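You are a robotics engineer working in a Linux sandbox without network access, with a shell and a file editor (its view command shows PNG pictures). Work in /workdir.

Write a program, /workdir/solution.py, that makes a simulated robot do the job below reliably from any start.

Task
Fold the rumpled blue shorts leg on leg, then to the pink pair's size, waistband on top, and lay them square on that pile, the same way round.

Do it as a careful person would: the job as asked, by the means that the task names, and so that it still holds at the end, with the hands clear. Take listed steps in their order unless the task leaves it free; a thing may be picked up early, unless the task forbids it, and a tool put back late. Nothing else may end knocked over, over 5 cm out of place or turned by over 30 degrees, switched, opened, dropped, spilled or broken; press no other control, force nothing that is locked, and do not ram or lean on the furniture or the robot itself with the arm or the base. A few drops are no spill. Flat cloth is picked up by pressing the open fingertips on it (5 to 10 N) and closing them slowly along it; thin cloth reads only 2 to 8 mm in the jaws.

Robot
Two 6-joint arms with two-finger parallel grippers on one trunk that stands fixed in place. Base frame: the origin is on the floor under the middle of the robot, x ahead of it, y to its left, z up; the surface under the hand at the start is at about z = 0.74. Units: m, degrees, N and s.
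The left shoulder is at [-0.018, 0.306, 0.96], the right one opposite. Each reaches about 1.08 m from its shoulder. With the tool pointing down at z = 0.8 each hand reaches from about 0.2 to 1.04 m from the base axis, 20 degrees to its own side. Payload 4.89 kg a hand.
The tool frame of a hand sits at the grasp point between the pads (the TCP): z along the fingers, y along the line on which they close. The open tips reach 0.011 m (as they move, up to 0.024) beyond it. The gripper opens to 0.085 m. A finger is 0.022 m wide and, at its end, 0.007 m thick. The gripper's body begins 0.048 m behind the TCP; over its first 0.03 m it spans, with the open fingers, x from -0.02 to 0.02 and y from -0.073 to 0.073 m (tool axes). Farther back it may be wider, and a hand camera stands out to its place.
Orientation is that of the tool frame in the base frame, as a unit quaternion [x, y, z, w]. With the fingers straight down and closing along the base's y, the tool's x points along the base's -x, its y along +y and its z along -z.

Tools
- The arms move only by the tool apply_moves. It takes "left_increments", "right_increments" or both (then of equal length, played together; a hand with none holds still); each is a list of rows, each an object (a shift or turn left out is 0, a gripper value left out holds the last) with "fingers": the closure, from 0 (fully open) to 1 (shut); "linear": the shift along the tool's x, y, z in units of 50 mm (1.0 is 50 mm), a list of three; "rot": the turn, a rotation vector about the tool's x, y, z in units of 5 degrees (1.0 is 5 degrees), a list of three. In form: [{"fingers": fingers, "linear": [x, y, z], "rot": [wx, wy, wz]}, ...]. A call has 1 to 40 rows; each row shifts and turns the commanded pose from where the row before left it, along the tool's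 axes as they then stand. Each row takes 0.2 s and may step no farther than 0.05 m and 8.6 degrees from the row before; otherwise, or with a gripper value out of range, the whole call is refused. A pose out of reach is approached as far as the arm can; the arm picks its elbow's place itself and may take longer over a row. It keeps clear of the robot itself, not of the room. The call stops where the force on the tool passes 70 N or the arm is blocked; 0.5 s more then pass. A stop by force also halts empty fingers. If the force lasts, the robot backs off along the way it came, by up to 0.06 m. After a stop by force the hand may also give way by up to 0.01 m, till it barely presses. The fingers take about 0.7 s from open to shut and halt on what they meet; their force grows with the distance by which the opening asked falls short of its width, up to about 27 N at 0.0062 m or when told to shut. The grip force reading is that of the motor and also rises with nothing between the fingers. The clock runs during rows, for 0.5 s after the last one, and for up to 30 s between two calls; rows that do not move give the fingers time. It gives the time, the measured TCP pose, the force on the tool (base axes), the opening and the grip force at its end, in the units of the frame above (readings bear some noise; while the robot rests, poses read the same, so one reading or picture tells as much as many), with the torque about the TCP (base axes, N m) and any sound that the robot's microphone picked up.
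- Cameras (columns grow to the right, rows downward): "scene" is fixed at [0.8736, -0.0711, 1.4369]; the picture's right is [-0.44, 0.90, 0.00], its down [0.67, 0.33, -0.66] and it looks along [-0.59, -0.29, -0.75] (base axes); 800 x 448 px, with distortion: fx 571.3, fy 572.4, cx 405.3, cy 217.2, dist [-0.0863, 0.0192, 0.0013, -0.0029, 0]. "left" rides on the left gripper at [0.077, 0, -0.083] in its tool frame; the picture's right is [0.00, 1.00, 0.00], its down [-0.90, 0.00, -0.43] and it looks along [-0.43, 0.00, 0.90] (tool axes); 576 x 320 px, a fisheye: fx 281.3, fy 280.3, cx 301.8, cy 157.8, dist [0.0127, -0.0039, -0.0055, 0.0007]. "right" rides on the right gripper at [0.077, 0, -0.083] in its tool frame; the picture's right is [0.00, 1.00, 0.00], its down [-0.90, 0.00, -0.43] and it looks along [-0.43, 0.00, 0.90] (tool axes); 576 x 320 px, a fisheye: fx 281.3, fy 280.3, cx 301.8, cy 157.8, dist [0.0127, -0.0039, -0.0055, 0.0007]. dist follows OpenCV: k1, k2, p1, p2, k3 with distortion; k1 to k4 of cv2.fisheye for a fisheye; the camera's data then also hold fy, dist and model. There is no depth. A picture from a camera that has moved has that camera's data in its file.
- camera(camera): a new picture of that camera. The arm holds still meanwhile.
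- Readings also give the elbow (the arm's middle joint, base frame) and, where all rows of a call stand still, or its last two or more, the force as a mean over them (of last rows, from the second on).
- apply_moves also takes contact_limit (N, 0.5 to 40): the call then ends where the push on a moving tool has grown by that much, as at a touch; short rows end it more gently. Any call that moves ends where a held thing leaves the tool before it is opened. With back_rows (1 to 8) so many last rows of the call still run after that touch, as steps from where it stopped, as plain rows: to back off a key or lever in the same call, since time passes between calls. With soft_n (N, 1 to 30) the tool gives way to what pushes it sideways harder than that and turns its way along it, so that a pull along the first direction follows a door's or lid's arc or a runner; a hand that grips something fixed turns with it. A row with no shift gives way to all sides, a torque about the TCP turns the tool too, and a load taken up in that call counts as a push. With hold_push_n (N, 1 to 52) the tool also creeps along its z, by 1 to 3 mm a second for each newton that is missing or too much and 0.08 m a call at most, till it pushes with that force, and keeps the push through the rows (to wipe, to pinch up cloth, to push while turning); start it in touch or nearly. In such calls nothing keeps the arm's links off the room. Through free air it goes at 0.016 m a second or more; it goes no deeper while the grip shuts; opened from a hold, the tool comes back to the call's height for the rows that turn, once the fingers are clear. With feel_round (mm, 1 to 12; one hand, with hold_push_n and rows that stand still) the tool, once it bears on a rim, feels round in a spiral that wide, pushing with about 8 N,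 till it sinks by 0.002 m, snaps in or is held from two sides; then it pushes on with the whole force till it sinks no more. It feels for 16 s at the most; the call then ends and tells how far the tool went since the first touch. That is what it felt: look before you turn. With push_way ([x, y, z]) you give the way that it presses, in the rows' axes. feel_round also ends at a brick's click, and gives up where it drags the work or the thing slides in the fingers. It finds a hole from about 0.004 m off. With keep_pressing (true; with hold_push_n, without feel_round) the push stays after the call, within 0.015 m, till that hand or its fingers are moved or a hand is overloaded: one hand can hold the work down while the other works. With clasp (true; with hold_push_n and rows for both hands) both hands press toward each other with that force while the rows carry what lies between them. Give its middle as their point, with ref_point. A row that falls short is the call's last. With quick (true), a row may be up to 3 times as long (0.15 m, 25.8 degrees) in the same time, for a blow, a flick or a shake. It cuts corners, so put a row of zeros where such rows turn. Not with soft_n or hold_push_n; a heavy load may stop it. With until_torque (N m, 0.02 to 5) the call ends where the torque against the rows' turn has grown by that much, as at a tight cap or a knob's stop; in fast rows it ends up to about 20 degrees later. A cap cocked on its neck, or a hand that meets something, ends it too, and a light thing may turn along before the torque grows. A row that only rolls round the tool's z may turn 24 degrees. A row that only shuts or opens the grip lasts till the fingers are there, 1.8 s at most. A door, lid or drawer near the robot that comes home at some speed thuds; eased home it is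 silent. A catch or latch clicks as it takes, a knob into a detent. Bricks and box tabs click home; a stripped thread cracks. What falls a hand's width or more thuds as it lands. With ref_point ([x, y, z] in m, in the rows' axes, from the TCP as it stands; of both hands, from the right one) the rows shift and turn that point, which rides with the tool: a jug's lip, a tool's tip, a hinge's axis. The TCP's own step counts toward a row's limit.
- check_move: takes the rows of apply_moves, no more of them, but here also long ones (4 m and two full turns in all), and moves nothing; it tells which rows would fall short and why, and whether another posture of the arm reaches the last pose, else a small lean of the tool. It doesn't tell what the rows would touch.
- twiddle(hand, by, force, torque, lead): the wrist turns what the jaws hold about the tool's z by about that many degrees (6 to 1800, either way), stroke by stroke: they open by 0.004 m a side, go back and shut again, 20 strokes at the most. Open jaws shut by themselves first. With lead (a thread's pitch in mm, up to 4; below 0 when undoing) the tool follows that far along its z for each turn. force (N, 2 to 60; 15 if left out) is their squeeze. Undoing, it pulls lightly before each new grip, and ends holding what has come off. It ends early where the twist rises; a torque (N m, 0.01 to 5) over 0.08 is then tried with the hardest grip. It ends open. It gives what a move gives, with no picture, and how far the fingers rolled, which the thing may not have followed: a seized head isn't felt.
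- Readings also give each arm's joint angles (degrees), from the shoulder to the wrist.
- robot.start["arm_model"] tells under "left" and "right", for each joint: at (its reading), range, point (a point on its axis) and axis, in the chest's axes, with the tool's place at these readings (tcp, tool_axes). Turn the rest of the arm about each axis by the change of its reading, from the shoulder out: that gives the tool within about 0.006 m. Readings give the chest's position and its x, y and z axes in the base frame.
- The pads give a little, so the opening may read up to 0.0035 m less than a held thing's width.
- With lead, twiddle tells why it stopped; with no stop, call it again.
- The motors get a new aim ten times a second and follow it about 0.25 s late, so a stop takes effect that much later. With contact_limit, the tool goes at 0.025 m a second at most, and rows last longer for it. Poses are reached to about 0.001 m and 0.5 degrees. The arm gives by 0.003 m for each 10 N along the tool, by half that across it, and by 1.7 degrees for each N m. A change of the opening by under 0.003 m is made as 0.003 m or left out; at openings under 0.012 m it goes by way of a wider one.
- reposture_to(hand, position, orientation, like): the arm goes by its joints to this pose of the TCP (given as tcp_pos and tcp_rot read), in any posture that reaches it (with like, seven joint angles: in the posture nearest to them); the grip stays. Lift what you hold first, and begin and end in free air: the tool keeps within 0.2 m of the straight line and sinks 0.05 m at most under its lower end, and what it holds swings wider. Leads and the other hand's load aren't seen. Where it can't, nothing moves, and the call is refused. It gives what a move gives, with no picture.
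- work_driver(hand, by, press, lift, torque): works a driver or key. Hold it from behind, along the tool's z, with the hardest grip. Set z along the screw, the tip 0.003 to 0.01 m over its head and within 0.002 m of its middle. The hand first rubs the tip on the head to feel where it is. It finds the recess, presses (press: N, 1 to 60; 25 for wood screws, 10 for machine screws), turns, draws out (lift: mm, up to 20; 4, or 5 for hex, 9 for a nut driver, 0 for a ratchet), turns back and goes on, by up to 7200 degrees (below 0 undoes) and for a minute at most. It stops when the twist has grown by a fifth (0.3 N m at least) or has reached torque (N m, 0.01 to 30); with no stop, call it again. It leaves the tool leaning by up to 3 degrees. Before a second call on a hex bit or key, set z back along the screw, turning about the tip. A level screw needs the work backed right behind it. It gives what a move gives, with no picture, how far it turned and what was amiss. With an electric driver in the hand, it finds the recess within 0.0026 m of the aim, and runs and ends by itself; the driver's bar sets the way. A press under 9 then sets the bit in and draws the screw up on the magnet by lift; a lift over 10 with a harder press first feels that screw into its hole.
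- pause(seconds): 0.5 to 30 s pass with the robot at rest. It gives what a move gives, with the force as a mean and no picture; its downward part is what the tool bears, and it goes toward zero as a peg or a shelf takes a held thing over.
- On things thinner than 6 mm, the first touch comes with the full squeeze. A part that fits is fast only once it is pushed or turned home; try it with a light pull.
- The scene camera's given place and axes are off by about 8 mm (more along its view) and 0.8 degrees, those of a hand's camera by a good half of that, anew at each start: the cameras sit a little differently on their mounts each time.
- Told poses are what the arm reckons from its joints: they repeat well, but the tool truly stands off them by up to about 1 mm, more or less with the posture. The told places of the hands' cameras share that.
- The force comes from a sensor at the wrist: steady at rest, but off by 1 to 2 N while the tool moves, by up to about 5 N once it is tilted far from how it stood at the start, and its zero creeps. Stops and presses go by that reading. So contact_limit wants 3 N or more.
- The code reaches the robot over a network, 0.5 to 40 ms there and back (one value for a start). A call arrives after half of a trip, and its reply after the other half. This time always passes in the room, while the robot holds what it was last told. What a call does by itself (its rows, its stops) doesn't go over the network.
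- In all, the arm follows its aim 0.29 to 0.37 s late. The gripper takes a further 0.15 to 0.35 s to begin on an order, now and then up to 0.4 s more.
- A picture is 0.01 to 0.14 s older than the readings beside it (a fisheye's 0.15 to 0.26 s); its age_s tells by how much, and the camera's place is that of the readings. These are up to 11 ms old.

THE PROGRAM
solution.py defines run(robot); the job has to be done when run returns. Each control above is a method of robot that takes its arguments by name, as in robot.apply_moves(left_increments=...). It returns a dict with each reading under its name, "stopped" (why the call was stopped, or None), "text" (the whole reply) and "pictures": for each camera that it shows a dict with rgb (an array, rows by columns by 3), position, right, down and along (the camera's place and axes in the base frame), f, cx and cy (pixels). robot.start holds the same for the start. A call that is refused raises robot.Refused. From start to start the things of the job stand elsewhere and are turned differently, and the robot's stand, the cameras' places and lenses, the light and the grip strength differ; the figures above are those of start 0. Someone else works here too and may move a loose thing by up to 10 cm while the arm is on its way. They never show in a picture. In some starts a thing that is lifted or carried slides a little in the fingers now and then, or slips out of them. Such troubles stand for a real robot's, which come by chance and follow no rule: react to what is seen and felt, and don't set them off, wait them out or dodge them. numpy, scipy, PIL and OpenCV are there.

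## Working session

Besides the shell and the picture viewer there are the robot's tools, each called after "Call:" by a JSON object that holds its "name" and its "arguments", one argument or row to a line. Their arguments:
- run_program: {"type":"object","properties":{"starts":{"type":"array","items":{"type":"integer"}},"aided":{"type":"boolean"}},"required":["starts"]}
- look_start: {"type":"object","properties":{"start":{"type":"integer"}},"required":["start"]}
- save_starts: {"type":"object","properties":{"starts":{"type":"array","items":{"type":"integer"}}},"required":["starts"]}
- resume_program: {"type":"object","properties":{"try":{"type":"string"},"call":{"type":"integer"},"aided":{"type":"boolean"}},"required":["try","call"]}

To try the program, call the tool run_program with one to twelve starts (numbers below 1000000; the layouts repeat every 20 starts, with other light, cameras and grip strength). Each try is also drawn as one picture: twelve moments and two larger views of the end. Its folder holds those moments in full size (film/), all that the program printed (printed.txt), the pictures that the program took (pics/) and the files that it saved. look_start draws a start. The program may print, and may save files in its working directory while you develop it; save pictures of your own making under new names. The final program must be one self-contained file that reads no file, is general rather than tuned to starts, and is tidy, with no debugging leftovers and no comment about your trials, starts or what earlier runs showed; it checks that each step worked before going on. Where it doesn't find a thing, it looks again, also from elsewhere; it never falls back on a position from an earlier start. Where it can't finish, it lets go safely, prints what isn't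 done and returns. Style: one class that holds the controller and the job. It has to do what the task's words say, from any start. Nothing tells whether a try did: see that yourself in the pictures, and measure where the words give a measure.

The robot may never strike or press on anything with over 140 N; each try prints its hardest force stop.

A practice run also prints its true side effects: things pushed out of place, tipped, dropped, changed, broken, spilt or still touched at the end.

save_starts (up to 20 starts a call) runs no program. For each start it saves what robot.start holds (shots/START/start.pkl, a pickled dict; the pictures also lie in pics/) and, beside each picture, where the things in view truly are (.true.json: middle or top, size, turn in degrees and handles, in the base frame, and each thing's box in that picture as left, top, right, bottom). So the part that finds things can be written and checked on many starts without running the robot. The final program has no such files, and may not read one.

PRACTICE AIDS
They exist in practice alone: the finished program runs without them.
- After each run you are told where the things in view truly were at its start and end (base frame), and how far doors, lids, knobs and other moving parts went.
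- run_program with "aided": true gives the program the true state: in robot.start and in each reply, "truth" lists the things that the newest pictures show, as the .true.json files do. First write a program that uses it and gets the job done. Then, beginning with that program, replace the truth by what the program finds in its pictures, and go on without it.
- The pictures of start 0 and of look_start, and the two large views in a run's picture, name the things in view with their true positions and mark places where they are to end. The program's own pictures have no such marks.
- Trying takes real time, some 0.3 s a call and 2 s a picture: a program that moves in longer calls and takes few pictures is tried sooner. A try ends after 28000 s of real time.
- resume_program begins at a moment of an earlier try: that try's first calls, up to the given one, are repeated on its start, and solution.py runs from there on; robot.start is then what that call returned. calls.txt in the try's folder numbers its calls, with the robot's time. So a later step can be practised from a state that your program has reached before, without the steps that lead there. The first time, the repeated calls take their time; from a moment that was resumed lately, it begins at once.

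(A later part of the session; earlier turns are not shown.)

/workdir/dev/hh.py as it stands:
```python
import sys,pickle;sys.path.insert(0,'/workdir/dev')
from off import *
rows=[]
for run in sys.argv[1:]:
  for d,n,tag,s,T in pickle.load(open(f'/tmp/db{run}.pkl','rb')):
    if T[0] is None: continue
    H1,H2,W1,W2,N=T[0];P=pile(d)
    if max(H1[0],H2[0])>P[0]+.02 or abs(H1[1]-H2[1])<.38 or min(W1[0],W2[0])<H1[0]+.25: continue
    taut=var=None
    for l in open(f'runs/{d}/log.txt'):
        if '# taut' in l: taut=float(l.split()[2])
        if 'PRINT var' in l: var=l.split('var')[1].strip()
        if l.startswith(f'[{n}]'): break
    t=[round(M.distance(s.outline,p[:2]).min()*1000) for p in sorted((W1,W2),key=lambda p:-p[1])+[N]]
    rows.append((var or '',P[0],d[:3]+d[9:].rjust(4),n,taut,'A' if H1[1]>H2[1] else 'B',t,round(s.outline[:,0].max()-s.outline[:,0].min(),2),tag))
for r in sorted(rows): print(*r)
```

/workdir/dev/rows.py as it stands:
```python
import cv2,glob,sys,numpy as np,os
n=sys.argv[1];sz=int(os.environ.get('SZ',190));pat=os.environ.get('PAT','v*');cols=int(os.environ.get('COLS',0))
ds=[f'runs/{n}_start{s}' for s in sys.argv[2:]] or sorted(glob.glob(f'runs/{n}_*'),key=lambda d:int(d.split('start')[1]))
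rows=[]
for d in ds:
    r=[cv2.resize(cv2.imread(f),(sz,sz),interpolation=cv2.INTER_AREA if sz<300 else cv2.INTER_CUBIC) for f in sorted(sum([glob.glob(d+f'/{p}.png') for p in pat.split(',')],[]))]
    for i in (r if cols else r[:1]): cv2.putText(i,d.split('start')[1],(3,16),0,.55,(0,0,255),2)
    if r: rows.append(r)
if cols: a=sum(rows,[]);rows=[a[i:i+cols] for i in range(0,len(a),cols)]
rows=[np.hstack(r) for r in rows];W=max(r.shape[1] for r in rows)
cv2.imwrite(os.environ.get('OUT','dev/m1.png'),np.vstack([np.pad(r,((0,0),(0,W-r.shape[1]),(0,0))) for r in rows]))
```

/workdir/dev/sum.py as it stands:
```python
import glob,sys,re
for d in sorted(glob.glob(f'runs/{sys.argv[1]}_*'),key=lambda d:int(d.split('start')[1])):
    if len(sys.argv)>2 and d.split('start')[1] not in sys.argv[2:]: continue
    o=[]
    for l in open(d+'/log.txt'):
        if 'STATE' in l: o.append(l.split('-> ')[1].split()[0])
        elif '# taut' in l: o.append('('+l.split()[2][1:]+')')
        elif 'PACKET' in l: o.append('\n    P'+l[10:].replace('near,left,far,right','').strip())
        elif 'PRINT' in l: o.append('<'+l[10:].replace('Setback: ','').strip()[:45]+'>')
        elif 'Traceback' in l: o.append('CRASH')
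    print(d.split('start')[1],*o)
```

Call:
{"name": "run_program", "arguments": {
  "starts": [100,101,102,103,105,106,110,113,114,116,118,119],
  "aided": true
}}

```text
start 100: the program ran to its end; ended at 485 s after 240 calls; force stops 0; side effects: none; picture: runs/041_start100/film.png
truly, at the start (base frame, m): blue shorts middle [0.58, -0.301, 0.762], its own corners (two of the hem, then the upper outer ends) [[0.577, -0.32, 0.741], [0.613, -0.212, 0.741], [0.501, -0.314, 0.778], [0.668, -0.246, 0.741]], the middle of its top edge [0.614, -0.246, 0.741], 28% lying open; folded pink shorts middle [0.522, -0.766, 0.764], turned -89.0 degrees; teal miniature middle [0.505, 0.107, 0.768], turned -86.0 degrees; ribboned lid middle [0.402, 0.17, 0.769], turned 0.0 degrees; folded grey shorts middle [0.504, -0.781, 0.748], turned -91.0 degrees; white miniature middle [0.569, 0.107, 0.768], turned -84.0 degrees; purple miniature middle [0.505, 0.171, 0.768], turned -91.0 degrees
truly, at the end (base frame, m): blue shorts middle [0.568, -0.31, 0.748], its own corners (two of the hem, then the upper outer ends) [[0.328, -0.059, 0.746], [0.35, -0.539, 0.776], [0.734, -0.512, 0.741], [0.74, -0.159, 0.741]], the middle of its top edge [0.699, -0.322, 0.743], 67% lying open; teal miniature middle [0.505, 0.107, 0.768], turned -86.0 degrees; ribboned lid middle [0.402, 0.17, 0.769], turned 0.0 degrees; white miniature middle [0.569, 0.107, 0.768], turned -84.0 degrees; folded pink shorts middle [0.522, -0.766, 0.764], turned -89.0 degrees; purple miniature middle [0.505, 0.171, 0.768], turned -91.0 degrees; folded grey shorts middle [0.504, -0.781, 0.748], turned -91.0 degrees; red miniature middle [0.569, 0.171, 0.768], turned -89.0 degrees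; orange miniature middle [0.633, 0.107, 0.768], turned -95.0 degrees; yellow miniature middle [0.505, 0.235, 0.768], turned -96.0 degrees; blue miniature middle [0.633, 0.171, 0.768], turned -87.0 degrees; pink miniature middle [0.569, 0.235, 0.768], turned -94.0 degrees; green miniature middle [0.633, 0.235, 0.768], turned -92.0 degrees

start 101: the program ran to its end; ended at 502 s after 243 calls; force stops 0; side effects: none; picture: runs/041_start101/film.png
truly, at the start (base frame, m): blue shorts middle [0.495, -0.09, 0.762], its own corners (two of the hem, then the upper outer ends) [[0.492, -0.109, 0.741], [0.53, -0.002, 0.741], [0.416, -0.102, 0.778], [0.584, -0.036, 0.741]], the middle of its top edge [0.53, -0.036, 0.741], 28% lying open; orange miniature middle [0.533, 0.307, 0.768], turned -95.0 degrees; white miniature middle [0.469, 0.307, 0.768], turned -84.0 degrees; blue miniature middle [0.533, 0.371, 0.768], turned -87.0 degrees; teal miniature middle [0.405, 0.307, 0.768], turned -86.0 degrees; folded pink shorts middle [0.422, -0.566, 0.764], turned -89.0 degrees; red miniature middle [0.469, 0.371, 0.768], turned -89.0 degrees; folded grey shorts middle [0.404, -0.581, 0.748], turned -91.0 degrees; purple miniature middle [0.405, 0.371, 0.768], turned -91.0 degrees; green miniature middle [0.533, 0.435, 0.768], turned -92.0 degrees; pink miniature middle [0.469, 0.435, 0.768], turned -94.0 degrees; yellow miniature middle [0.405, 0.435, 0.768], turned -96.0 degrees; ribboned lid middle [0.302, 0.37, 0.769], turned 0.0 degrees
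truly, at the end (base frame, m): blue shorts middle [0.509, -0.103, 0.747], its own corners (two of the hem, then the upper outer ends) [[0.321, -0.34, 0.759], [0.257, 0.112, 0.743], [0.691, 0.093, 0.754], [0.731, -0.272, 0.742]], the middle of its top edge [0.73, -0.094, 0.742], 63% lying open; teal miniature middle [0.405, 0.307, 0.768], turned -86.0 degrees; white miniature middle [0.469, 0.307, 0.768], turned -84.0 degrees; ribboned lid middle [0.302, 0.37, 0.769], turned 0.0 degrees; folded pink shorts middle [0.422, -0.566, 0.764], turned -89.0 degrees; purple miniature middle [0.405, 0.371, 0.768], turned -91.0 degrees; folded grey shorts middle [0.404, -0.581, 0.748], turned -91.0 degrees; orange miniature middle [0.533, 0.307, 0.768], turned -95.0 degrees; red miniature middle [0.469, 0.371, 0.768], turned -89.0 degrees; yellow miniature middle [0.405, 0.435, 0.768], turned -96.0 degrees; blue miniature middle [0.533, 0.371, 0.768], turned -87.0 degrees; pink miniature middle [0.469, 0.435, 0.768], turned -94.0 degrees; green miniature middle [0.533, 0.435, 0.768], turned -92.0 degrees

start 102: the program ran to its end; ended at 169 s after 84 calls; force stops 0; side effects: none; picture: runs/041_start102/film.png
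truly, at the start (base frame, m): blue shorts middle [0.498, -0.071, 0.762], its own corners (two of the hem, then the upper outer ends) [[0.49, -0.089, 0.741], [0.55, 0.008, 0.741], [0.418, -0.067, 0.778], [0.595, -0.037, 0.741]], the middle of its top edge [0.542, -0.026, 0.741], 28% lying open; folded pink shorts middle [0.472, -0.566, 0.764], turned -89.0 degrees; folded grey shorts middle [0.454, -0.58, 0.748], turned -91.0 degrees; orange miniature middle [0.583, 0.307, 0.768], turned -95.0 degrees; white miniature middle [0.519, 0.307, 0.768], turned -84.0 degrees; blue miniature middle [0.583, 0.371, 0.768], turned -87.0 degrees; teal miniature middle [0.455, 0.307, 0.768], turned -86.0 degrees; red miniature middle [0.519, 0.371, 0.768], turned -89.0 degrees; purple miniature middle [0.455, 0.371, 0.768], turned -91.0 degrees; green miniature middle [0.583, 0.435, 0.768], turned -92.0 degrees; pink miniature middle [0.519, 0.435, 0.768], turned -94.0 degrees
truly, at the end (base frame, m): blue shorts middle [0.452, -0.548, 0.783], its own corners (two of the hem, then the upper outer ends) [[0.52, -0.695, 0.784], [0.5, -0.73, 0.776], [0.593, -0.6, 0.812], [0.595, -0.586, 0.78]], the middle of its top edge [0.605, -0.436, 0.79], 31% lying open; folded pink shorts middle [0.472, -0.566, 0.764], turned -89.0 degrees; folded grey shorts middle [0.454, -0.58, 0.748], turned -91.0 degrees; purple miniature middle [0.455, 0.371, 0.768], turned -91.0 degrees; ribboned lid middle [0.352, 0.37, 0.769], turned 0.0 degrees; yellow miniature middle [0.455, 0.435, 0.768], turned -96.0 degrees; red miniature middle [0.519, 0.371, 0.768], turned -89.0 degrees; pink miniature middle [0.519, 0.435, 0.768], turned -94.0 degrees; teal miniature middle [0.455, 0.307, 0.768],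 turned -86.0 degrees; white miniature middle [0.519, 0.307, 0.768], turned -84.0 degrees; blue miniature middle [0.583, 0.371, 0.768], turned -87.0 degrees; green miniature middle [0.583, 0.435, 0.768], turned -92.0 degrees; orange miniature middle [0.583, 0.307, 0.768], turned -95.0 degrees

start 103: the program ran to its end; ended at 209 s after 103 calls; force stops 0; side effects: none; picture: runs/041_start103/film.png
truly, at the start (base frame, m): blue shorts middle [0.509, -0.177, 0.762], its own corners (two of the hem, then the upper outer ends) [[0.503, -0.196, 0.741], [0.553, -0.093, 0.741], [0.429, -0.18, 0.778], [0.603, -0.134, 0.741]], the middle of its top edge [0.549, -0.127, 0.741], 28% lying open; folded pink shorts middle [0.522, -0.666, 0.764], turned -89.0 degrees; folded grey shorts middle [0.504, -0.68, 0.748], turned -91.0 degrees; teal miniature middle [0.505, 0.207, 0.768], turned -86.0 degrees; white miniature middle [0.569, 0.207, 0.768], turned -84.0 degrees; orange miniature middle [0.633, 0.207, 0.768], turned -95.0 degrees; ribboned lid middle [0.402, 0.27, 0.769], turned 0.0 degrees; purple miniature middle [0.505, 0.271, 0.768], turned -91.0 degrees; red miniature middle [0.569, 0.271, 0.768], turned -89.0 degrees
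truly, at the end (base frame, m): blue shorts middle [0.503, -0.646, 0.783], its own corners (two of the hem, then the upper outer ends) [[0.567, -0.787, 0.795], [0.563, -0.814, 0.779], [0.639, -0.709, 0.808], [0.661, -0.676, 0.782]], the middle of its top edge [0.657, -0.533, 0.802], 31% lying open; folded pink shorts middle [0.522, -0.665, 0.764], turned -90.0 degrees; ribboned lid middle [0.402, 0.27, 0.769], turned 0.0 degrees; folded grey shorts middle [0.505, -0.664, 0.748], turned -92.0 degrees; purple miniature middle [0.505, 0.271, 0.768], turned -91.0 degrees; yellow miniature middle [0.505, 0.335, 0.768], turned -96.0 degrees; teal miniature middle [0.505, 0.207, 0.768], turned -86.0 degrees; red miniature middle [0.569, 0.271, 0.768], turned -89.0 degrees; pink miniature middle [0.569, 0.335, 0.768], turned -94.0 degrees; white miniature middle [0.569, 0.207, 0.768], turned -84.0 degrees; blue miniature middle [0.633, 0.271, 0.768], turned -87.0 degrees; green miniature middle [0.633, 0.335, 0.768], turned -92.0 degrees; orange miniature middle [0.633, 0.207, 0.768], turned -95.0 degrees

start 105: the program ran to its end; ended at 211 s after 103 calls; force stops 0; side effects: none; picture: runs/041_start105/film.png
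truly, at the start (base frame, m): blue shorts middle [0.63, -0.298, 0.762], its own corners (two of the hem, then the upper outer ends) [[0.623, -0.317, 0.741], [0.678, -0.217, 0.741], [0.55, -0.298, 0.778], [0.726, -0.259, 0.741]], the middle of its top edge [0.672, -0.25, 0.741], 28% lying open; teal miniature middle [0.555, 0.157, 0.768], turned -86.0 degrees; white miniature middle [0.619, 0.157, 0.768], turned -84.0 degrees; folded pink shorts middle [0.572, -0.716, 0.764], turned -89.0 degrees; orange miniature middle [0.683, 0.157, 0.768], turned -95.0 degrees; purple miniature middle [0.555, 0.221, 0.768], turned -91.0 degrees; folded grey shorts middle [0.554, -0.73, 0.748], turned -91.0 degrees; red miniature middle [0.619, 0.221, 0.768], turned -89.0 degrees; ribboned lid middle [0.452, 0.22, 0.769], turned 0.0 degrees; blue miniature middle [0.683, 0.221, 0.768], turned -87.0 degrees; yellow miniature middle [0.555, 0.285, 0.768], turned -96.0 degrees; pink miniature middle [0.619, 0.285, 0.768], turned -94.0 degrees; green miniature middle [0.683, 0.285, 0.768], turned -92.0 degrees
truly, at the end (base frame, m): blue shorts middle [0.551, -0.707, 0.784], its own corners (two of the hem, then the upper outer ends) [[0.573, -0.843, 0.78], [0.617, -0.875, 0.782], [0.717, -0.746, 0.776], [0.672, -0.77, 0.788]], the middle of its top edge [0.697, -0.589, 0.805], 29% lying open; folded pink shorts middle [0.569, -0.715, 0.764], turned -90.0 degrees; ribboned lid middle [0.452, 0.22, 0.769], turned 0.0 degrees; folded grey shorts middle [0.551, -0.715, 0.748], turned -92.0 degrees; yellow miniature middle [0.555, 0.285, 0.768], turned -96.0 degrees; purple miniature middle [0.555, 0.221, 0.768], turned -91.0 degrees; pink miniature middle [0.619, 0.285, 0.768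], turned -94.0 degrees; teal miniature middle [0.555, 0.157, 0.768], turned -86.0 degrees; red miniature middle [0.619, 0.221, 0.768], turned -89.0 degrees

start 106: the program ran to its end; ended at 174 s after 85 calls; force stops 0; side effects: none; picture: runs/041_start106/film.png
truly, at the start (base frame, m): blue shorts middle [0.515, 0.039, 0.762], its own corners (two of the hem, then the upper outer ends) [[0.511, 0.02, 0.741], [0.554, 0.125, 0.741], [0.436, 0.031, 0.778], [0.606, 0.088, 0.741]], the middle of its top edge [0.552, 0.091, 0.741], 28% lying open; orange miniature middle [0.533, 0.507, 0.768], turned -95.0 degrees; white miniature middle [0.469, 0.507, 0.768], turned -84.0 degrees; teal miniature middle [0.405, 0.507, 0.768], turned -86.0 degrees; blue miniature middle [0.533, 0.571, 0.768], turned -87.0 degrees; red miniature middle [0.469, 0.571, 0.768], turned -89.0 degrees; purple miniature middle [0.405, 0.571, 0.768], turned -91.0 degrees; folded pink shorts middle [0.422, -0.366, 0.764], turned -89.0 degrees; green miniature middle [0.533, 0.635, 0.768], turned -92.0 degrees; pink miniature middle [0.469, 0.635, 0.768], turned -94.0 degrees; ribboned lid middle [0.302, 0.57, 0.769], turned 0.0 degrees; folded grey shorts middle [0.404, -0.381, 0.748], turned -91.0 degrees; yellow miniature middle [0.405, 0.635, 0.768], turned -96.0 degrees
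truly, at the end (base frame, m): blue shorts middle [0.403, -0.351, 0.783], its own corners (two of the hem, then the upper outer ends) [[0.476, -0.494, 0.782], [0.452, -0.512, 0.78], [0.54, -0.398, 0.811], [0.556, -0.39, 0.78]], the middle of its top edge [0.549, -0.234, 0.789], 30% lying open; folded pink shorts middle [0.422, -0.366, 0.764], turned -89.0 degrees; red miniature middle [0.469, 0.571, 0.768], turned -89.0 degrees; folded grey shorts middle [0.404, -0.381, 0.748], turned -91.0 degrees; pink miniature middle [0.469, 0.635, 0.768], turned -94.0 degrees; purple miniature middle [0.405, 0.571, 0.768], turned -91.0 degrees; yellow miniature middle [0.405, 0.635, 0.768], turned -96.0 degrees; blue miniature middle [0.533, 0.571, 0.768], turned -87.0 degrees; white miniature middle [0.469, 0.507, 0.768], turned -84.0 degrees; green miniature middle [0.533, 0.635, 0.768], turned -92.0 degrees; teal miniature middle [0.405, 0.507, 0.768], turned -86.0 degrees; ribboned lid middle [0.302, 0.57, 0.769], turned 0.0 degrees; orange miniature middle [0.533, 0.507, 0.768], turned -95.0 degrees

start 110: the program ran to its end; ended at 471 s after 235 calls; force stops 0; side effects: none; picture: runs/041_start110/film.png
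truly, at the start (base frame, m): blue shorts middle [0.649, 0.014, 0.762], its own corners (two of the hem, then the upper outer ends) [[0.648, -0.006, 0.741], [0.673, 0.105, 0.741], [0.572, -0.008, 0.778], [0.731, 0.077, 0.741]], the middle of its top edge [0.677, 0.071, 0.741], 28% lying open; orange miniature middle [0.683, 0.457, 0.768], turned -95.0 degrees; white miniature middle [0.619, 0.457, 0.768], turned -84.0 degrees; blue miniature middle [0.683, 0.521, 0.768], turned -87.0 degrees; red miniature middle [0.619, 0.521, 0.768], turned -89.0 degrees; teal miniature middle [0.555, 0.457, 0.768], turned -86.0 degrees; purple miniature middle [0.555, 0.521, 0.768], turned -91.0 degrees; green miniature middle [0.683, 0.585, 0.768], turned -92.0 degrees; pink miniature middle [0.619, 0.585, 0.768], turned -94.0 degrees; folded pink shorts middle [0.572, -0.416, 0.764], turned -89.0 degrees; yellow miniature middle [0.555, 0.585, 0.768], turned -96.0 degrees; folded grey shorts middle [0.554, -0.431, 0.748], turned -91.0 degrees; ribboned lid middle [0.452, 0.52, 0.769], turned 0.0 degrees
truly, at the end (base frame, m): blue shorts middle [0.572, 0.074, 0.745], its own corners (two of the hem, then the upper outer ends) [[0.815, 0.349, 0.754], [0.803, -0.184, 0.742], [0.363, -0.103, 0.774], [0.369, 0.262, 0.762]], the middle of its top edge [0.356, 0.081, 0.759], 87% lying open; teal miniature middle [0.555, 0.457, 0.768], turned -86.0 degrees; ribboned lid middle [0.452, 0.52, 0.769], turned 0.0 degrees; white miniature middle [0.619, 0.457, 0.768], turned -84.0 degrees; purple miniature middle [0.555, 0.521, 0.768], turned -91.0 degrees; red miniature middle [0.619, 0.521, 0.768], turned -89.0 degrees; orange miniature middle [0.683, 0.457, 0.768], turned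 -95.0 degrees; folded pink shorts middle [0.572, -0.416, 0.764], turned -89.0 degrees; folded grey shorts middle [0.554, -0.431, 0.748], turned -91.0 degrees; yellow miniature middle [0.555, 0.585, 0.768], turned -96.0 degrees; blue miniature middle [0.683, 0.521, 0.768], turned -87.0 degrees; pink miniature middle [0.619, 0.585, 0.768], turned -94.0 degrees

start 113: the program ran to its end; ended at 174 s after 87 calls; force stops 0; side effects: none; picture: runs/041_start113/film.png
truly, at the start (base frame, m): blue shorts middle [0.526, 0.079, 0.762], its own corners (two of the hem, then the upper outer ends) [[0.52, 0.06, 0.741], [0.573, 0.16, 0.741], [0.446, 0.079, 0.778], [0.622, 0.118, 0.741]], the middle of its top edge [0.568, 0.127, 0.741], 28% lying open; orange miniature middle [0.583, 0.457, 0.768], turned -95.0 degrees; folded pink shorts middle [0.472, -0.416, 0.764], turned -89.0 degrees; folded grey shorts middle [0.454, -0.431, 0.748], turned -91.0 degrees; white miniature middle [0.519, 0.457, 0.768], turned -84.0 degrees; blue miniature middle [0.583, 0.521, 0.768], turned -87.0 degrees; teal miniature middle [0.455, 0.457, 0.768], turned -86.0 degrees; red miniature middle [0.519, 0.521, 0.768], turned -89.0 degrees; green miniature middle [0.583, 0.585, 0.768], turned -92.0 degrees; purple miniature middle [0.455, 0.521, 0.768], turned -91.0 degrees; pink miniature middle [0.519, 0.585, 0.768], turned -94.0 degrees; yellow miniature middle [0.455, 0.585, 0.768], turned -96.0 degrees
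truly, at the end (base frame, m): blue shorts middle [0.456, -0.39, 0.783], its own corners (two of the hem, then the upper outer ends) [[0.518, -0.546, 0.793], [0.529, -0.57, 0.778], [0.593, -0.44, 0.796], [0.611, -0.415, 0.779]], the middle of its top edge [0.6, -0.266, 0.786], 30% lying open; folded pink shorts middle [0.472, -0.416, 0.764], turned -89.0 degrees; folded grey shorts middle [0.454, -0.431, 0.748], turned -91.0 degrees; purple miniature middle [0.455, 0.521, 0.768], turned -91.0 degrees; ribboned lid middle [0.352, 0.52, 0.769], turned 0.0 degrees; yellow miniature middle [0.455, 0.585, 0.768], turned -96.0 degrees; red miniature middle [0.519, 0.521, 0.768], turned -89.0 degrees; pink miniature middle [0.519, 0.585, 0.768], turned -94.0 degrees; teal miniature middle [0.455, 0.457, 0.768], turned -86.0 degrees; white miniature middle [0.519, 0.457, 0.768], turned -84.0 degrees; blue miniature middle [0.583, 0.521, 0.768], turned -87.0 degrees; green miniature middle [0.583, 0.585, 0.768], turned -92.0 degrees; orange miniature middle [0.583, 0.457, 0.768], turned -95.0 degrees

start 114: the program ran to its end; ended at 494 s after 240 calls; force stops 0; side effects: none; picture: runs/041_start114/film.png
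truly, at the start (base frame, m): blue shorts middle [0.497, -0.174, 0.762], its own corners (two of the hem, then the upper outer ends) [[0.489, -0.192, 0.741], [0.556, -0.1, 0.741], [0.418, -0.164, 0.778], [0.598, -0.148, 0.741]], the middle of its top edge [0.546, -0.132, 0.741], 28% lying open; folded pink shorts middle [0.422, -0.616, 0.764], turned -89.0 degrees; folded grey shorts middle [0.404, -0.63, 0.748], turned -91.0 degrees; orange miniature middle [0.533, 0.257, 0.768], turned -95.0 degrees; white miniature middle [0.469, 0.257, 0.768], turned -84.0 degrees; teal miniature middle [0.405, 0.257, 0.768], turned -86.0 degrees; blue miniature middle [0.533, 0.321, 0.768], turned -87.0 degrees; red miniature middle [0.469, 0.321, 0.768], turned -89.0 degrees; purple miniature middle [0.405, 0.321, 0.768], turned -91.0 degrees
truly, at the end (base frame, m): blue shorts middle [0.623, -0.119, 0.749], its own corners (two of the hem, then the upper outer ends) [[0.418, 0.072, 0.744], [0.522, 0.089, 0.741], [0.621, -0.347, 0.743], [0.605, -0.278, 0.752]], the middle of its top edge [0.751, -0.328, 0.766], 48% lying open; white miniature middle [0.469, 0.257, 0.768], turned -84.0 degrees; orange miniature middle [0.533, 0.257, 0.768], turned -95.0 degrees; teal miniature middle [0.405, 0.257, 0.768], turned -86.0 degrees

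start 116: the program ran to its end; ended at 562 s after 275 calls; force stops 0; side effects: none; picture: runs/041_start116/film.png
truly, at the start (base frame, m): blue shorts middle [0.469, -0.177, 0.762], its own corners (two of the hem, then the upper outer ends) [[0.468, -0.197, 0.741], [0.495, -0.086, 0.741], [0.392, -0.197, 0.778], [0.552, -0.115, 0.741]], the middle of its top edge [0.498, -0.12, 0.741], 28% lying open; folded pink shorts middle [0.422, -0.666, 0.764], turned -89.0 degrees; folded grey shorts middle [0.404, -0.68, 0.748], turned -91.0 degrees; orange miniature middle [0.533, 0.207, 0.768], turned -95.0 degrees; white miniature middle [0.469, 0.207, 0.768], turned -84.0 degrees; teal miniature middle [0.405, 0.207, 0.768], turned -86.0 degrees; blue miniature middle [0.533, 0.271, 0.768], turned -87.0 degrees; red miniature middle [0.469, 0.271, 0.768], turned -89.0 degrees; purple miniature middle [0.405, 0.271, 0.768], turned -91.0 degrees; green miniature middle [0.533, 0.335, 0.768], turned -92.0 degrees; pink miniature middle [0.469, 0.335, 0.768], turned -94.0 degrees; yellow miniature middle [0.405, 0.335, 0.768], turned -96.0 degrees; ribboned lid middle [0.302, 0.27, 0.769], turned 0.0 degrees
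truly, at the end (base frame, m): blue shorts middle [0.452, -0.15, 0.756], its own corners (two of the hem, then the upper outer ends) [[0.415, -0.089, 0.743], [0.423, 0.068, 0.742], [0.539, -0.217, 0.743], [0.466, -0.413, 0.75]], the middle of its top edge [0.542, -0.308, 0.751], 40% lying open; folded grey shorts middle [0.406, -0.667, 0.748], turned -91.0 degrees; folded pink shorts middle [0.422, -0.67, 0.764], turned -90.0 degrees; red miniature middle [0.469, 0.271, 0.768], turned -89.0 degrees; pink miniature middle [0.469, 0.335, 0.768], turned -94.0 degrees; purple miniature middle [0.405, 0.271, 0.768], turned -91.0 degrees; yellow miniature middle [0.405, 0.335, 0.768], turned -96.0 degrees; blue miniature middle [0.533, 0.271, 0.768], turned -87.0 degrees; green miniature middle [0.533, 0.335, 0.768], turned -92.0 degrees; white miniature middle [0.469, 0.207, 0.768], turned -84.0 degrees; teal miniature middle [0.405, 0.207, 0.768], turned -86.0 degrees; ribboned lid middle [0.302, 0.27, 0.769], turned 0.0 degrees; orange miniature middle [0.533, 0.207, 0.768], turned -95.0 degrees

start 118: the program ran to its end; ended at 189 s after 101 calls; force stops 0; side effects: none; picture: runs/041_start118/film.png
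truly, at the start (base frame, m): blue shorts middle [0.738, 0.023, 0.762], its own corners (two of the hem, then the upper outer ends) [[0.735, 0.004, 0.741], [0.773, 0.111, 0.741], [0.659, 0.011, 0.778], [0.827, 0.077, 0.741]], the middle of its top edge [0.773, 0.077, 0.741], 28% lying open; teal miniature middle [0.705, 0.407, 0.768], turned -86.0 degrees; white miniature middle [0.769, 0.407, 0.768], turned -84.0 degrees; ribboned lid middle [0.602, 0.47, 0.769], turned 0.0 degrees; purple miniature middle [0.705, 0.471, 0.768], turned -91.0 degrees; orange miniature middle [0.833, 0.407, 0.768], turned -95.0 degrees; red miniature middle [0.769, 0.471, 0.768], turned -89.0 degrees; blue miniature middle [0.833, 0.471, 0.768], turned -87.0 degrees; folded pink shorts middle [0.722, -0.466, 0.764], turned -89.0 degrees; yellow miniature middle [0.705, 0.535, 0.768], turned -96.0 degrees; folded grey shorts middle [0.704, -0.481, 0.748], turned -91.0 degrees; pink miniature middle [0.769, 0.535, 0.768], turned -94.0 degrees; green miniature middle [0.833, 0.535, 0.768], turned -92.0 degrees
truly, at the end (base frame, m): blue shorts middle [0.703, -0.442, 0.782], its own corners (two of the hem, then the upper outer ends) [[0.785, -0.579, 0.786], [0.766, -0.607, 0.786], [0.832, -0.508, 0.811], [0.849, -0.489, 0.782]], the middle of its top edge [0.861, -0.334, 0.792], 31% lying open; folded pink shorts middle [0.721, -0.463, 0.764], turned -90.0 degrees; folded grey shorts middle [0.703, -0.462, 0.748], turned -92.0 degrees; ribboned lid middle [0.602, 0.47, 0.769], turned 0.0 degrees

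start 119: the program ran to its end; ended at 237 s after 118 calls; force stops 0; side effects: none; picture: runs/041_start119/film.png
truly, at the start (base frame, m): blue shorts middle [0.498, -0.163, 0.762], its own corners (two of the hem, then the upper outer ends) [[0.497, -0.183, 0.741], [0.522, -0.072, 0.741], [0.421, -0.185, 0.778], [0.58, -0.1, 0.741]], the middle of its top edge [0.526, -0.106, 0.741], 28% lying open; folded pink shorts middle [0.472, -0.666, 0.764], turned -89.0 degrees; folded grey shorts middle [0.454, -0.68, 0.748], turned -91.0 degrees; teal miniature middle [0.455, 0.207, 0.768], turned -86.0 degrees; white miniature middle [0.519, 0.207, 0.768], turned -84.0 degrees; orange miniature middle [0.583, 0.207, 0.768], turned -95.0 degrees
truly, at the end (base frame, m): blue shorts middle [0.45, -0.645, 0.783], its own corners (two of the hem, then the upper outer ends) [[0.527, -0.79, 0.792], [0.523, -0.814, 0.78], [0.578, -0.708, 0.79], [0.602, -0.675, 0.782]], the middle of its top edge [0.595, -0.539, 0.79], 30% lying open; folded pink shorts middle [0.47, -0.668, 0.764], turned -90.0 degrees; folded grey shorts middle [0.455, -0.668, 0.748], turned -91.0 degrees; purple miniature middle [0.455, 0.271, 0.768], turned -91.0 degrees; yellow miniature middle [0.455, 0.335, 0.768], turned -96.0 degrees; ribboned lid middle [0.352, 0.27, 0.769], turned 0.0 degrees; red miniature middle [0.519, 0.271, 0.768], turned -89.0 degrees; pink miniature middle [0.519, 0.335, 0.768], turned -94.0 degrees; teal miniature middle [0.455, 0.207, 0.768], turned -86.0 degrees; white miniature middle [0.519, 0.207, 0.768], turned -84.0 degrees; blue miniature middle [0.583, 0.271, 0.768], turned -87.0 degrees; green miniature middle [0.583, 0.335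, 0.768], turned -92.0 degrees; orange miniature middle [0.583, 0.207, 0.768], turned -95.0 degrees
```

```bash
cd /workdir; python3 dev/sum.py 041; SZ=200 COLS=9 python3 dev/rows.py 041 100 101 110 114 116
```

```text
100 heap (.310) waist (.330) waist (.313) waist (.659) heap (.618) waist (.330) flat badstrip heap <a pinch caught too little cloth> heap heap (.445) heap (.647) heap (.650) <Not done: the blue shorts do not lie neatly f>
101 heap (.306) waist (.281) waist (.645) waist (.296) waist (.622) waist (.307) waist (.299) waist <a pinch caught too little cloth> waist heap (.528) heap (.599) heap (.609) heap (.644) <Not done: the blue shorts do not lie neatly f>
102 heap (.314) waist (.339) flat strip 
    P0.73  [12. -2.  2. 18.] size [0.282 0.32 ] apart 0.0064 creases 32 t 169.1 <Done: the blue shorts lie neatly folded on th>
103 heap (.306) waist (.334) flat strip strip 
    P0.48  [2. 2. 4. 4.] size [0.274 0.306] apart 0.0034 creases 31 t 195.7 
    P0.39  [ 4. -1.  4.  9.] size [0.276 0.308] apart 0.0046 creases 33 t 209.5 <Done: the blue shorts lie neatly folded on th>
105 heap (.297) waist (.332) flat strip strip 
    P0.67  [ 6. -4. 12. 12.] size [0.288 0.31 ] apart 0.0069 creases 24 t 196.4 
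    P0.78  [10. -2. 10. 18.] size [0.29  0.318] apart 0.0087 creases 29 t 211.0 <Done: the blue shorts lie neatly folded on th>
106 heap (.322) waist (.330) flat strip 
    P0.63  [ 4. -4. -5. -1.] size [0.269 0.297] apart 0.0052 creases 30 t 173.9 <Done: the blue shorts lie neatly folded on th>
110 heap (.316) waist (.335) flat strip 
    P1.06  [ 4.  8.  6. 18.] size [0.276 0.328] apart 0.0049 creases 39 t 172.1 heap (.530) heap (.662) heap (.630) heap <stopped in row 2 (left hand): the held thing > heap (.601) heap heap (.636) waist (.318) <Not done: the blue shorts do not lie neatly f>
113 heap (.315) waist (.341) flat strip 
    P0.55  [-0.  8.  4.  6.] size [0.27  0.316] apart 0.0031 creases 31 t 174.4 <Done: the blue shorts lie neatly folded on th>
114 heap (.315) waist (.281) waist (.601) heap (.632) waist (.291) heap (.609) waist (.294) heap heap (.496) heap (.604) waist (.310) flat badstrip <Not done: the blue shorts do not lie neatly f>
116 heap (.308) waist (.263) waist (.588) waist (.344) flat strip strip 
    P1.27  [  2.   8.   4. -12.] size [0.274 0.296] apart 0.0049 creases 37 t 275.2 heap (.499) heap (.585) waist (.318) flat strip strip 
    P1.24  [  6.   5.   1. -12.] size [0.275 0.295] apart 0.0054 creases 18 t 523.8 <Not done: the blue shorts do not lie neatly f>
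118 heap (.315) waist (.332) flat strip strip 
    P0.50  [ 6. -2.  4. -0.] size [0.278 0.302] apart 0.0042 creases 32 t 175.0 
    P0.67  [ 8.  3.  4. -3.] size [0.28  0.304] apart 0.0049 creases 38 t 188.5 <Done: the blue shorts lie neatly folded on th>
119 heap (.295) waist (.334) waist (.314) flat strip strip 
    P0.60  [ 8. -0.  0. -2.] size [0.274 0.298] apart 0.0047 creases 29 t 224.1 
    P0.60  [12. -4. -4.  4.] size [0.274 0.3  ] apart 0.0056 creases 29 t 236.6 <Done: the blue shorts lie neatly folded on th>
```

View /workdir/dev/m1.png

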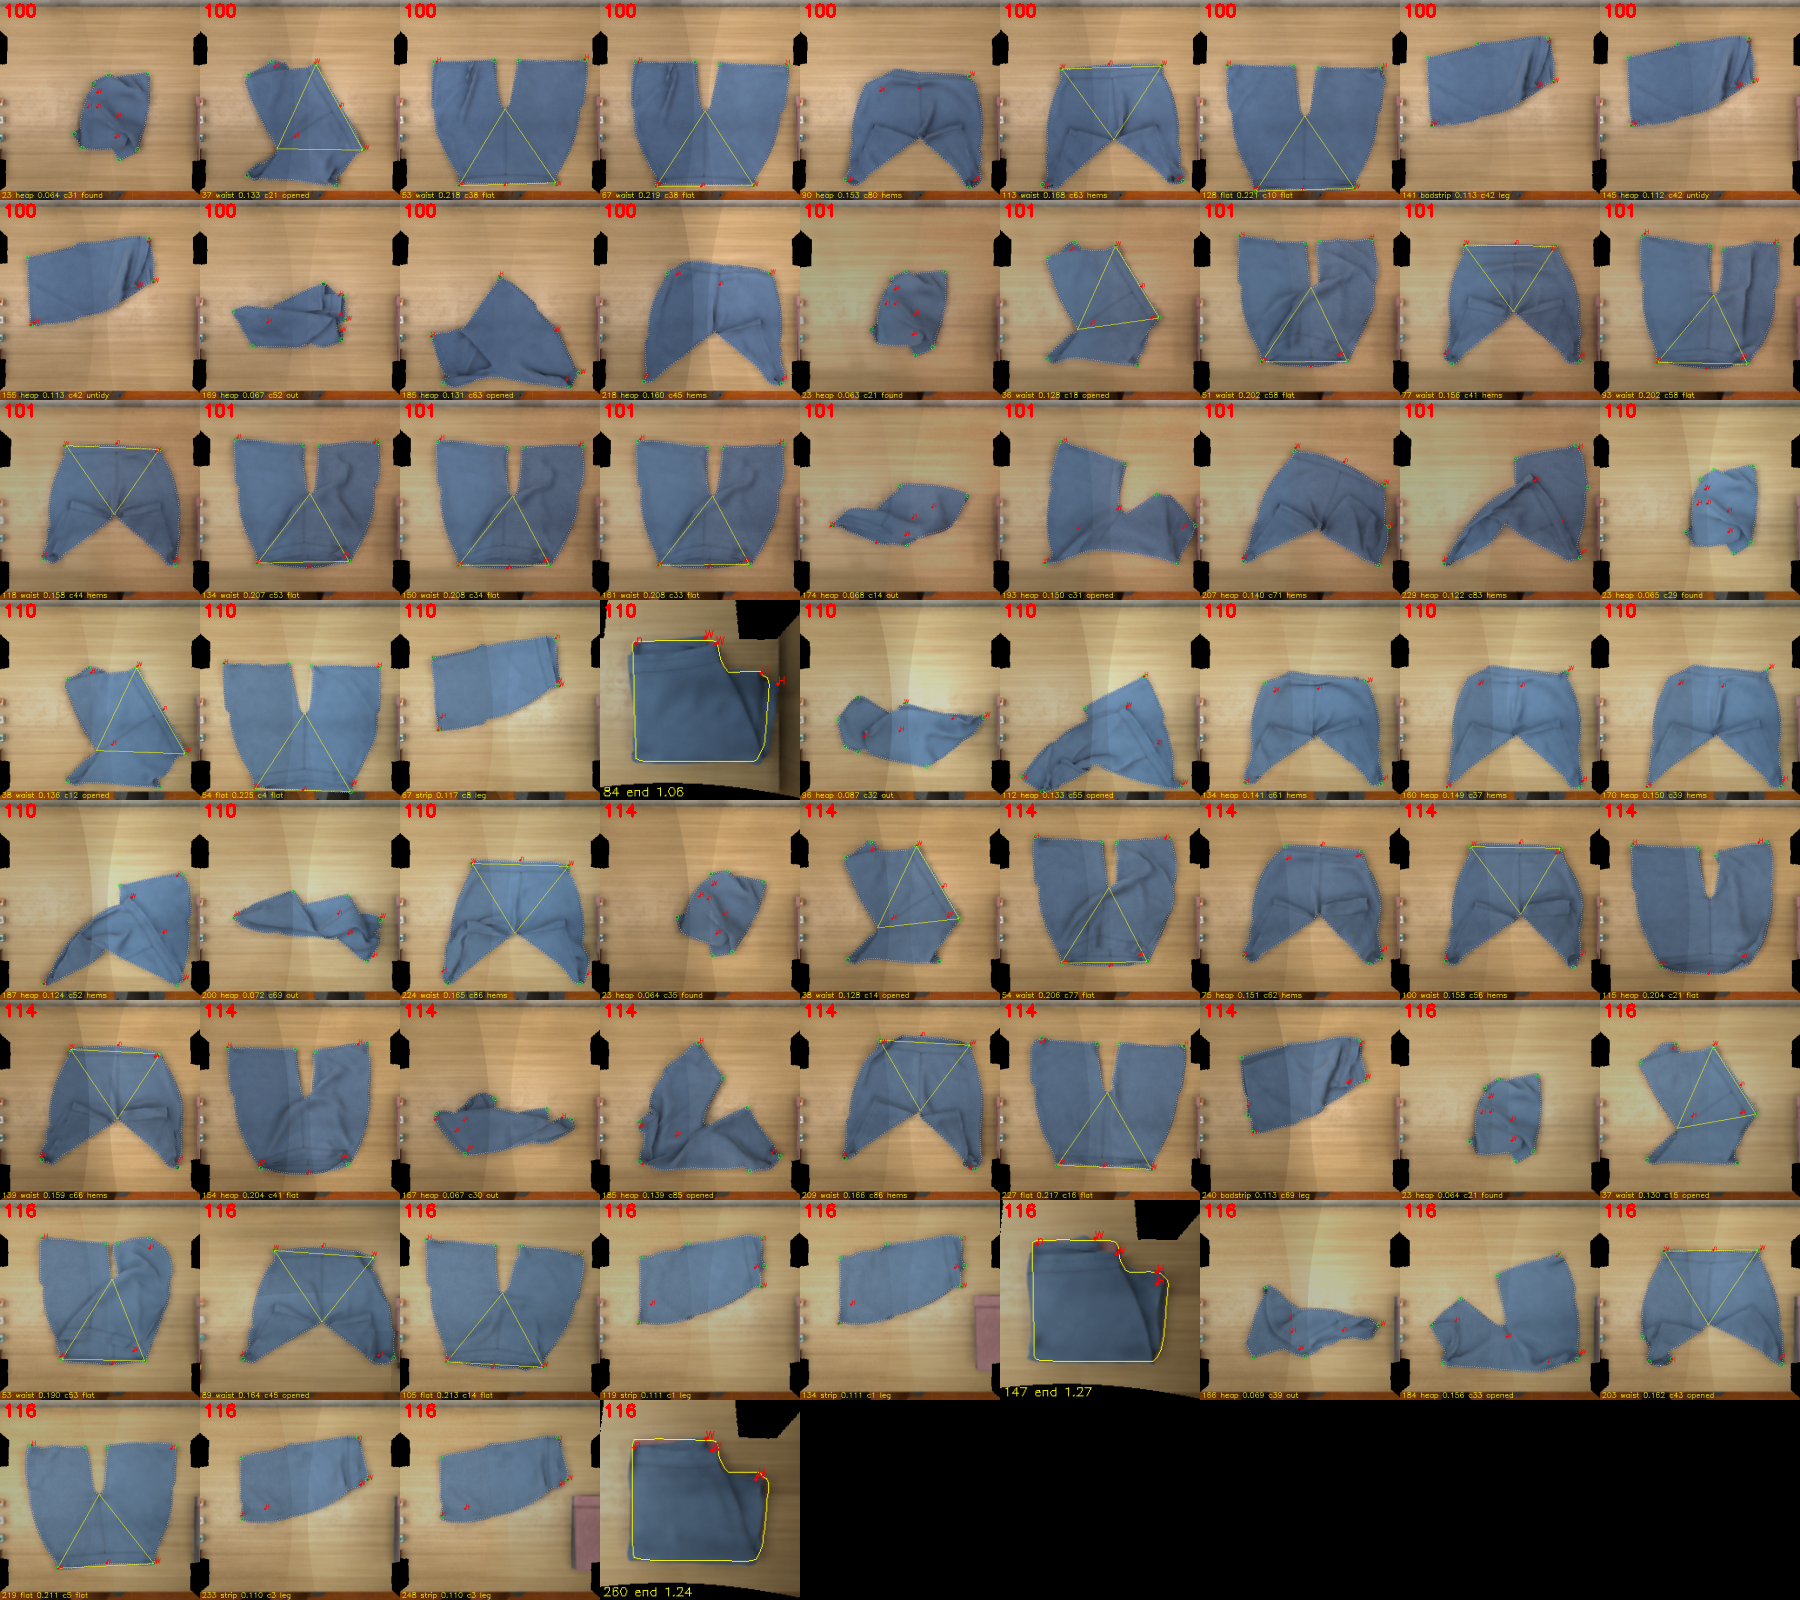

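```bash
cd /workdir && cat dev/mkdb.py dev/pk.py dev/sp.py dev/st.py; ls /tmp/db*.pkl; (python3 dev/mkdb.py 040 & python3 dev/mkdb.py 041; wait) 2>&1 | tail -3; python3 dev/hh.py 035 037 | awk '$1<0.7' ; echo; python3 dev/hh.py 040 041
```

```text
import sys,glob,pickle;sys.path.insert(0,'/workdir/dev')
from off import *
from multiprocessing import Pool
def one(d):
    T=truths(d);R=[]
    for n,tag,F in surveys(d):
        if tag=='end' or len(F)<2: continue
        v=M.top_view([load(f) for f in F],.008);s=M.patch(v.blue)
        if not s: continue
        s.creases=M.creased(v,s);s.rgb=np.clip(crop(v.rgb,s.centre,.36),0,255).astype(np.uint8);del s.mask
        R.append((d[5:],n,tag,s,T.get(n,(None,None))))
    return R
if __name__=='__main__':
    with Pool(2) as p: R=sum(p.map(one,sorted(glob.glob(f'runs/{sys.argv[1]}_*'))),[])
    pickle.dump(R,open(f'/tmp/db{sys.argv[1]}.pkl','wb'))
"""edge profile of each packet against the pink outline (mm beyond)"""
import sys,pickle,re;sys.path.insert(0,'/workdir/dev')
from off import *
print(' '*17,'left near/mid/far | far left/mid/right | near l/m/r | right near/mid/far | hem | ripple | top  WW  HH')
for d in sorted(sum([glob.glob(f'runs/{r}_*') for r in sys.argv[1:]],[])):
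    log=open(d+'/log.txt').read();T=truths(d);last=-99
    for n,tag,F in surveys(d):
        if tag!='end': continue
        if n-last<9: continue
        last=n
        m=re.findall(r'seen pile \[(.*?)\] \[(.*?)\] (\S+)',log.split(f'[{n}] camera')[0])[-1]
        up=M.toward(float(m[2]));pile=NS(centre=np.array(m[0].split(),float),size=np.array(m[1].split(),float),up=up,out=-M.left_of(up))
        v=M.top_view([load(F[-1])],.042);s=M.patch(v.blue);o=M.on_pile(pile,s.outline);h=pile.size/2
        e=lambda ax,sg,ats:' '.join('%3.0f'%(1e3*(np.max(sg*o[np.abs(o[:,1-ax]-a)<.01,ax],initial=0)-h[ax])) for a in ats)
        G=M.on_pile(pile,M.GRID)+h;k=(np.abs(G-.11)<.07).all(-1)
        g=np.log(v.rgb.sum(2)+15);b=cv2.GaussianBlur(g,(0,0),2.5)-cv2.GaussianBlur(g,(0,0),8)
        t=T.get(n)
        print(d[5:].replace('start','').ljust(8),str(n).rjust(4),re.search(r'PACKET (\S+)',log.split(f'[{n}] camera')[1])[1],e(1,-1,(-.11,0,.1)),'|',e(0,1,(-.11,-.06,-.01)),'|',e(0,-1,(-.11,0,.09)),'|',e(1,1,(-.11,-.03,.03)),'|',e(0,1,(.1,)),'| %.3f'%b[k].std(),*(['|',t[1],((t[0][2]-t[0][3])[:2]*1e3).round(),((t[0][0]-t[0][1])[:2]*1e3).round()] if t else []))
import sys,pickle,re;sys.path.insert(0,'/workdir/dev')
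from off import *
np.set_printoptions(linewidth=200,suppress=True)
for run in sys.argv[1:]:
  R=pickle.load(open(f'/tmp/db{run}.pkl','rb'));prev=None
  for d,n,tag,s,T in R:
    if 'strip' in tag:
        shape=s;axis=np.linalg.eigh(np.cov(shape.points.T))[1][:,1];axis*=-np.sign(np.sum(((shape.points-shape.centre)@axis)**3))
        wi,wo,hi,ho=(M.extreme(shape,a*axis+b*M.left_of(axis)) for a,b in ((-1,-.9),(-1,.7),(1,-.8),(1,.8)))
        cr=shape.creases if np.ndim(shape.creases)==2 else np.zeros((0,2))
        D=M.distance;down=M.toward(M.heading(axis)-15.5);out=M.left_of(down);al=s.outline@down;ac=s.outline@out
        fold=np.percentile(al,1)+.261;a=ac[np.abs(al-fold)<.012];inner,outer=a[a<a.mean()].mean(),a[a>a.mean()].mean()
        L=open('runs/'+d+'/log.txt').read().split(f'[{n}] camera')[1].split('STATE')[1]
        P=re.findall(r'PACKET (\S+) \S+ (\[.*?\]) size (\[.*?\])',L)
        fl=f'{prev[3].area:.3f} c{len(prev[3].creases)*.04 if np.ndim(prev[3].creases) else 0:3.0f}' if 'strip' not in prev[2] else ' '*10
        print(d[:3],d[9:].rjust(2),str(n).rjust(3),tag[:3],fl,(np.array([D(wi,wo),D(hi,ho),D(wi,hi),D(wo,ho),s.area])*1000).round().astype(int),np.sum((cr-s.centre)@axis<0),len(cr),'| fold w %.0f n %.0f H %.0f hem %.0f'%((outer-inner)*1e3,(wi@out-inner)*1e3,(ac.max()-inner)*1e3,(al.max()-fold)*1e3),*(P[0] if P else ''))
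    prev=(d,n,tag,s)
"""flat state + strip pairs, contrast-enhanced"""
import sys,pickle,re;sys.path.insert(0,'/workdir/dev')
from off import *
ims=[]
def im(e,box):
    d,n,tag,s,T=e;g=s.rgb.astype(np.float32);m=np.median(g[170:190,170:190].sum(2));g=np.clip((g/m*330-110)*1.9+120,0,255).astype(np.uint8)[...,::-1].copy()
    if T[0] is not None:
        for k,p in zip('HHWWn',T[0]):
            q=(180-(p[:2]-s.centre)/M.CELL)[::-1].round().astype(int);cv2.circle(g,tuple(map(int,q)),2,(0,0,255),-1)
    g=g[box].copy();cv2.putText(g,f'{d[9:]} {n} {tag}',(2,12),0,.45,(0,0,255),1);return g
for run in sys.argv[1:]:
  R=pickle.load(open(f'/tmp/db{run}.pkl','rb'))
  for a,b in zip(R,R[1:]):
    if 'strip' in b[2] and 'strip' not in a[2]:
        ims.append(np.hstack([cv2.resize(im(a,np.s_[30:330,20:340]),(213,200),interpolation=cv2.INTER_AREA),im(b,np.s_[85:285,50:335])]))
ims+=[ims[0]*0]*(-len(ims)%4)
cv2.imwrite('dev/m1.png',np.vstack([np.hstack(ims[i:i+4]) for i in range(0,len(ims),4)]))
/tmp/db.pkl
/tmp/db030.pkl
/tmp/db031.pkl
/tmp/db032.pkl
/tmp/db033.pkl
/tmp/db034.pkl
/tmp/db035.pkl
/tmp/db036.pkl
/tmp/db037.pkl
/tmp/db039.pkl
 0.422 035 104 133 0.583 A [2, 4, 5] 0.43 waist
 0.422 035 104 230 0.369 B [2, 1, 2] 0.48 heap
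 0.422 035 104 267 0.602 B [2, 2, 4] 0.44 waist
 0.422 035 116 98 0.47 B [9, 4, 27] 0.4 waist
 0.422 035 116 218 0.608 B [8, 5, 8] 0.42 waist
 0.422 037  61 77 0.567 B [0, 11, 6] 0.44 waist
 0.422 037  61 129 0.659 B [2, 5, 6] 0.45 waist
 0.472 035 119 175 0.614 A [1, 6, 6] 0.45 waist
 0.472 035 119 278 0.566 A [1, 6, 5] 0.4 waist
 0.522 035 100 74 0.574 A [36, 3, 1] 0.45 waist
 0.522 035 100 114 0.519 A [36, 3, 2] 0.43 waist
 0.522 035 100 154 0.52 A [34, 1, 1] 0.42 waist
 0.522 035 100 192 0.518 A [27, 2, 1] 0.4 waist
 0.522 035 100 322 0.627 A [2, 3, 6] 0.41 waist
 0.522 037  60 92 0.659 A [5, 7, 7] 0.45 waist
 0.522 037  60 224 0.615 A [45, 3, 7] 0.48 heap
 0.522 037  60 247 0.625 A [18, 3, 7] 0.48 waist
 0.522 037  60 291 0.605 A [48, 25, 70] 0.39 heap
 0.522 037  60 311 0.603 A [41, 30, 66] 0.41 heap
 0.522 037  60 342 0.595 A [47, 17, 93] 0.45 heap
 0.522 037  60 365 0.615 A [3, 1, 7] 0.46 waist
 0.572 035 105 165 0.617 B [2, 6, 5] 0.45 waist
 0.572 035 105 297 0.468 A [2, 3, 27] 0.45 waist
 0.572 035 110 80 0.658 B [6, 1, 9] 0.45 waist
 0.572 037  65 208 0.524 B [8, 3, 4] 0.45 waist
 0.572 037  65 336 0.592 A [2, 2, 4] 0.43 waist
 0.572 037  69 80 0.625 B [1, 1, 5] 0.44 waist
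 0.572 037  71 78 0.582 B [2, 3, 4] 0.4 waist
 0.572 037  71 210 0.646 A [2, 4, 4] 0.45 waist
 0.622 035 108 78 0.598 B [29, 22, 37] 0.45 heap
 0.622 035 108 101 0.603 B [4, 5, 8] 0.47 waist
 0.622 035 108 173 0.606 B [4, 6, 7] 0.45 waist
 0.622 037  67 80 0.656 B [2, 1, 4] 0.45 waist

 0.422 041 101 77 0.645 B [3, 15, 6] 0.44 waist
 0.422 041 101 118 0.622 B [4, 10, 7] 0.44 waist
 0.422 041 114 75 0.601 B [38, 21, 9] 0.44 heap
 0.422 041 114 100 0.632 B [2, 22, 8] 0.45 waist
 0.422 041 114 139 0.609 B [6, 16, 7] 0.45 waist
 0.422 041 114 209 0.604 A [6, 4, 4] 0.49 waist
 0.422 041 116 89 0.588 B [5, 9, 10] 0.42 waist
 0.422 041 116 203 0.585 A [1, 8, 4] 0.43 waist
 0.522 041 100 90 0.659 A [47, 2, 56] 0.44 heap
 0.522 041 100 113 0.618 A [6, 5, 5] 0.46 waist
 0.522 041 100 218 0.647 A [22, 1, 70] 0.46 heap
 0.572 041 110 134 0.662 A [43, 5, 48] 0.42 heap
 0.572 041 110 160 0.63 A [38, 6, 61] 0.45 heap
 0.572 041 110 170 0.63 A [37, 6, 66] 0.45 heap
 0.572 041 110 224 0.636 A [4, 4, 5] 0.45 waist
D 0.722 040 138 81 0.616 B [4, 3, 3] 0.43 waist
D 0.722 040 138 121 0.625 B [4, 3, 4] 0.46 waist
D 0.722 040 338 79 0.645 B [0, 46, 36] 0.4 heap
D 0.722 040 338 111 0.625 B [6, 3, 6] 0.45 waist
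D 0.722 040 338 163 0.653 B [3, 6, 6] 0.43 waist
D 0.722 040 398 86 0.642 B [49, 54, 55] 0.41 heap
D 0.722 040 398 118 0.622 B [7, 17, 7] 0.46 waist
D 0.722 040 398 161 0.58 B [7, 14, 5] 0.45 heap
E 0.572 040  91 76 0.598 B [5, 2, 8] 0.43 waist
E 0.722 040 158 82 0.627 B [3, 4, 5] 0.46 waist
E 0.722 040 158 119 0.601 B [4, 0, 5] 0.42 waist
E 0.722 040 198 96 0.641 B [3, 6, 6] 0.44 waist
E 0.722 040 198 142 0.536 B [7, 7, 8] 0.43 waist
E 0.722 040 238 83 0.62 B [5, 1, 4] 0.45 waist
E 0.722 040 238 122 0.632 B [5, 1, 2] 0.45 waist
F 0.572 040  89 97 0.659 B [4, 5, 5] 0.44 waist
F 0.722 040 178 94 0.664 B [6, 3, 3] 0.44 waist
F 0.722 040 178 132 0.651 B [5, 3, 5] 0.44 waist
F 0.722 040 218 78 0.663 B [6, 2, 5] 0.45 waist
F 0.722 040 218 114 0.661 B [6, 2, 4] 0.45 waist
F 0.722 040 258 79 0.647 B [3, 5, 5] 0.44 waist
F 0.722 040 258 120 0.615 B [4, 5, 5] 0.45 waist
```

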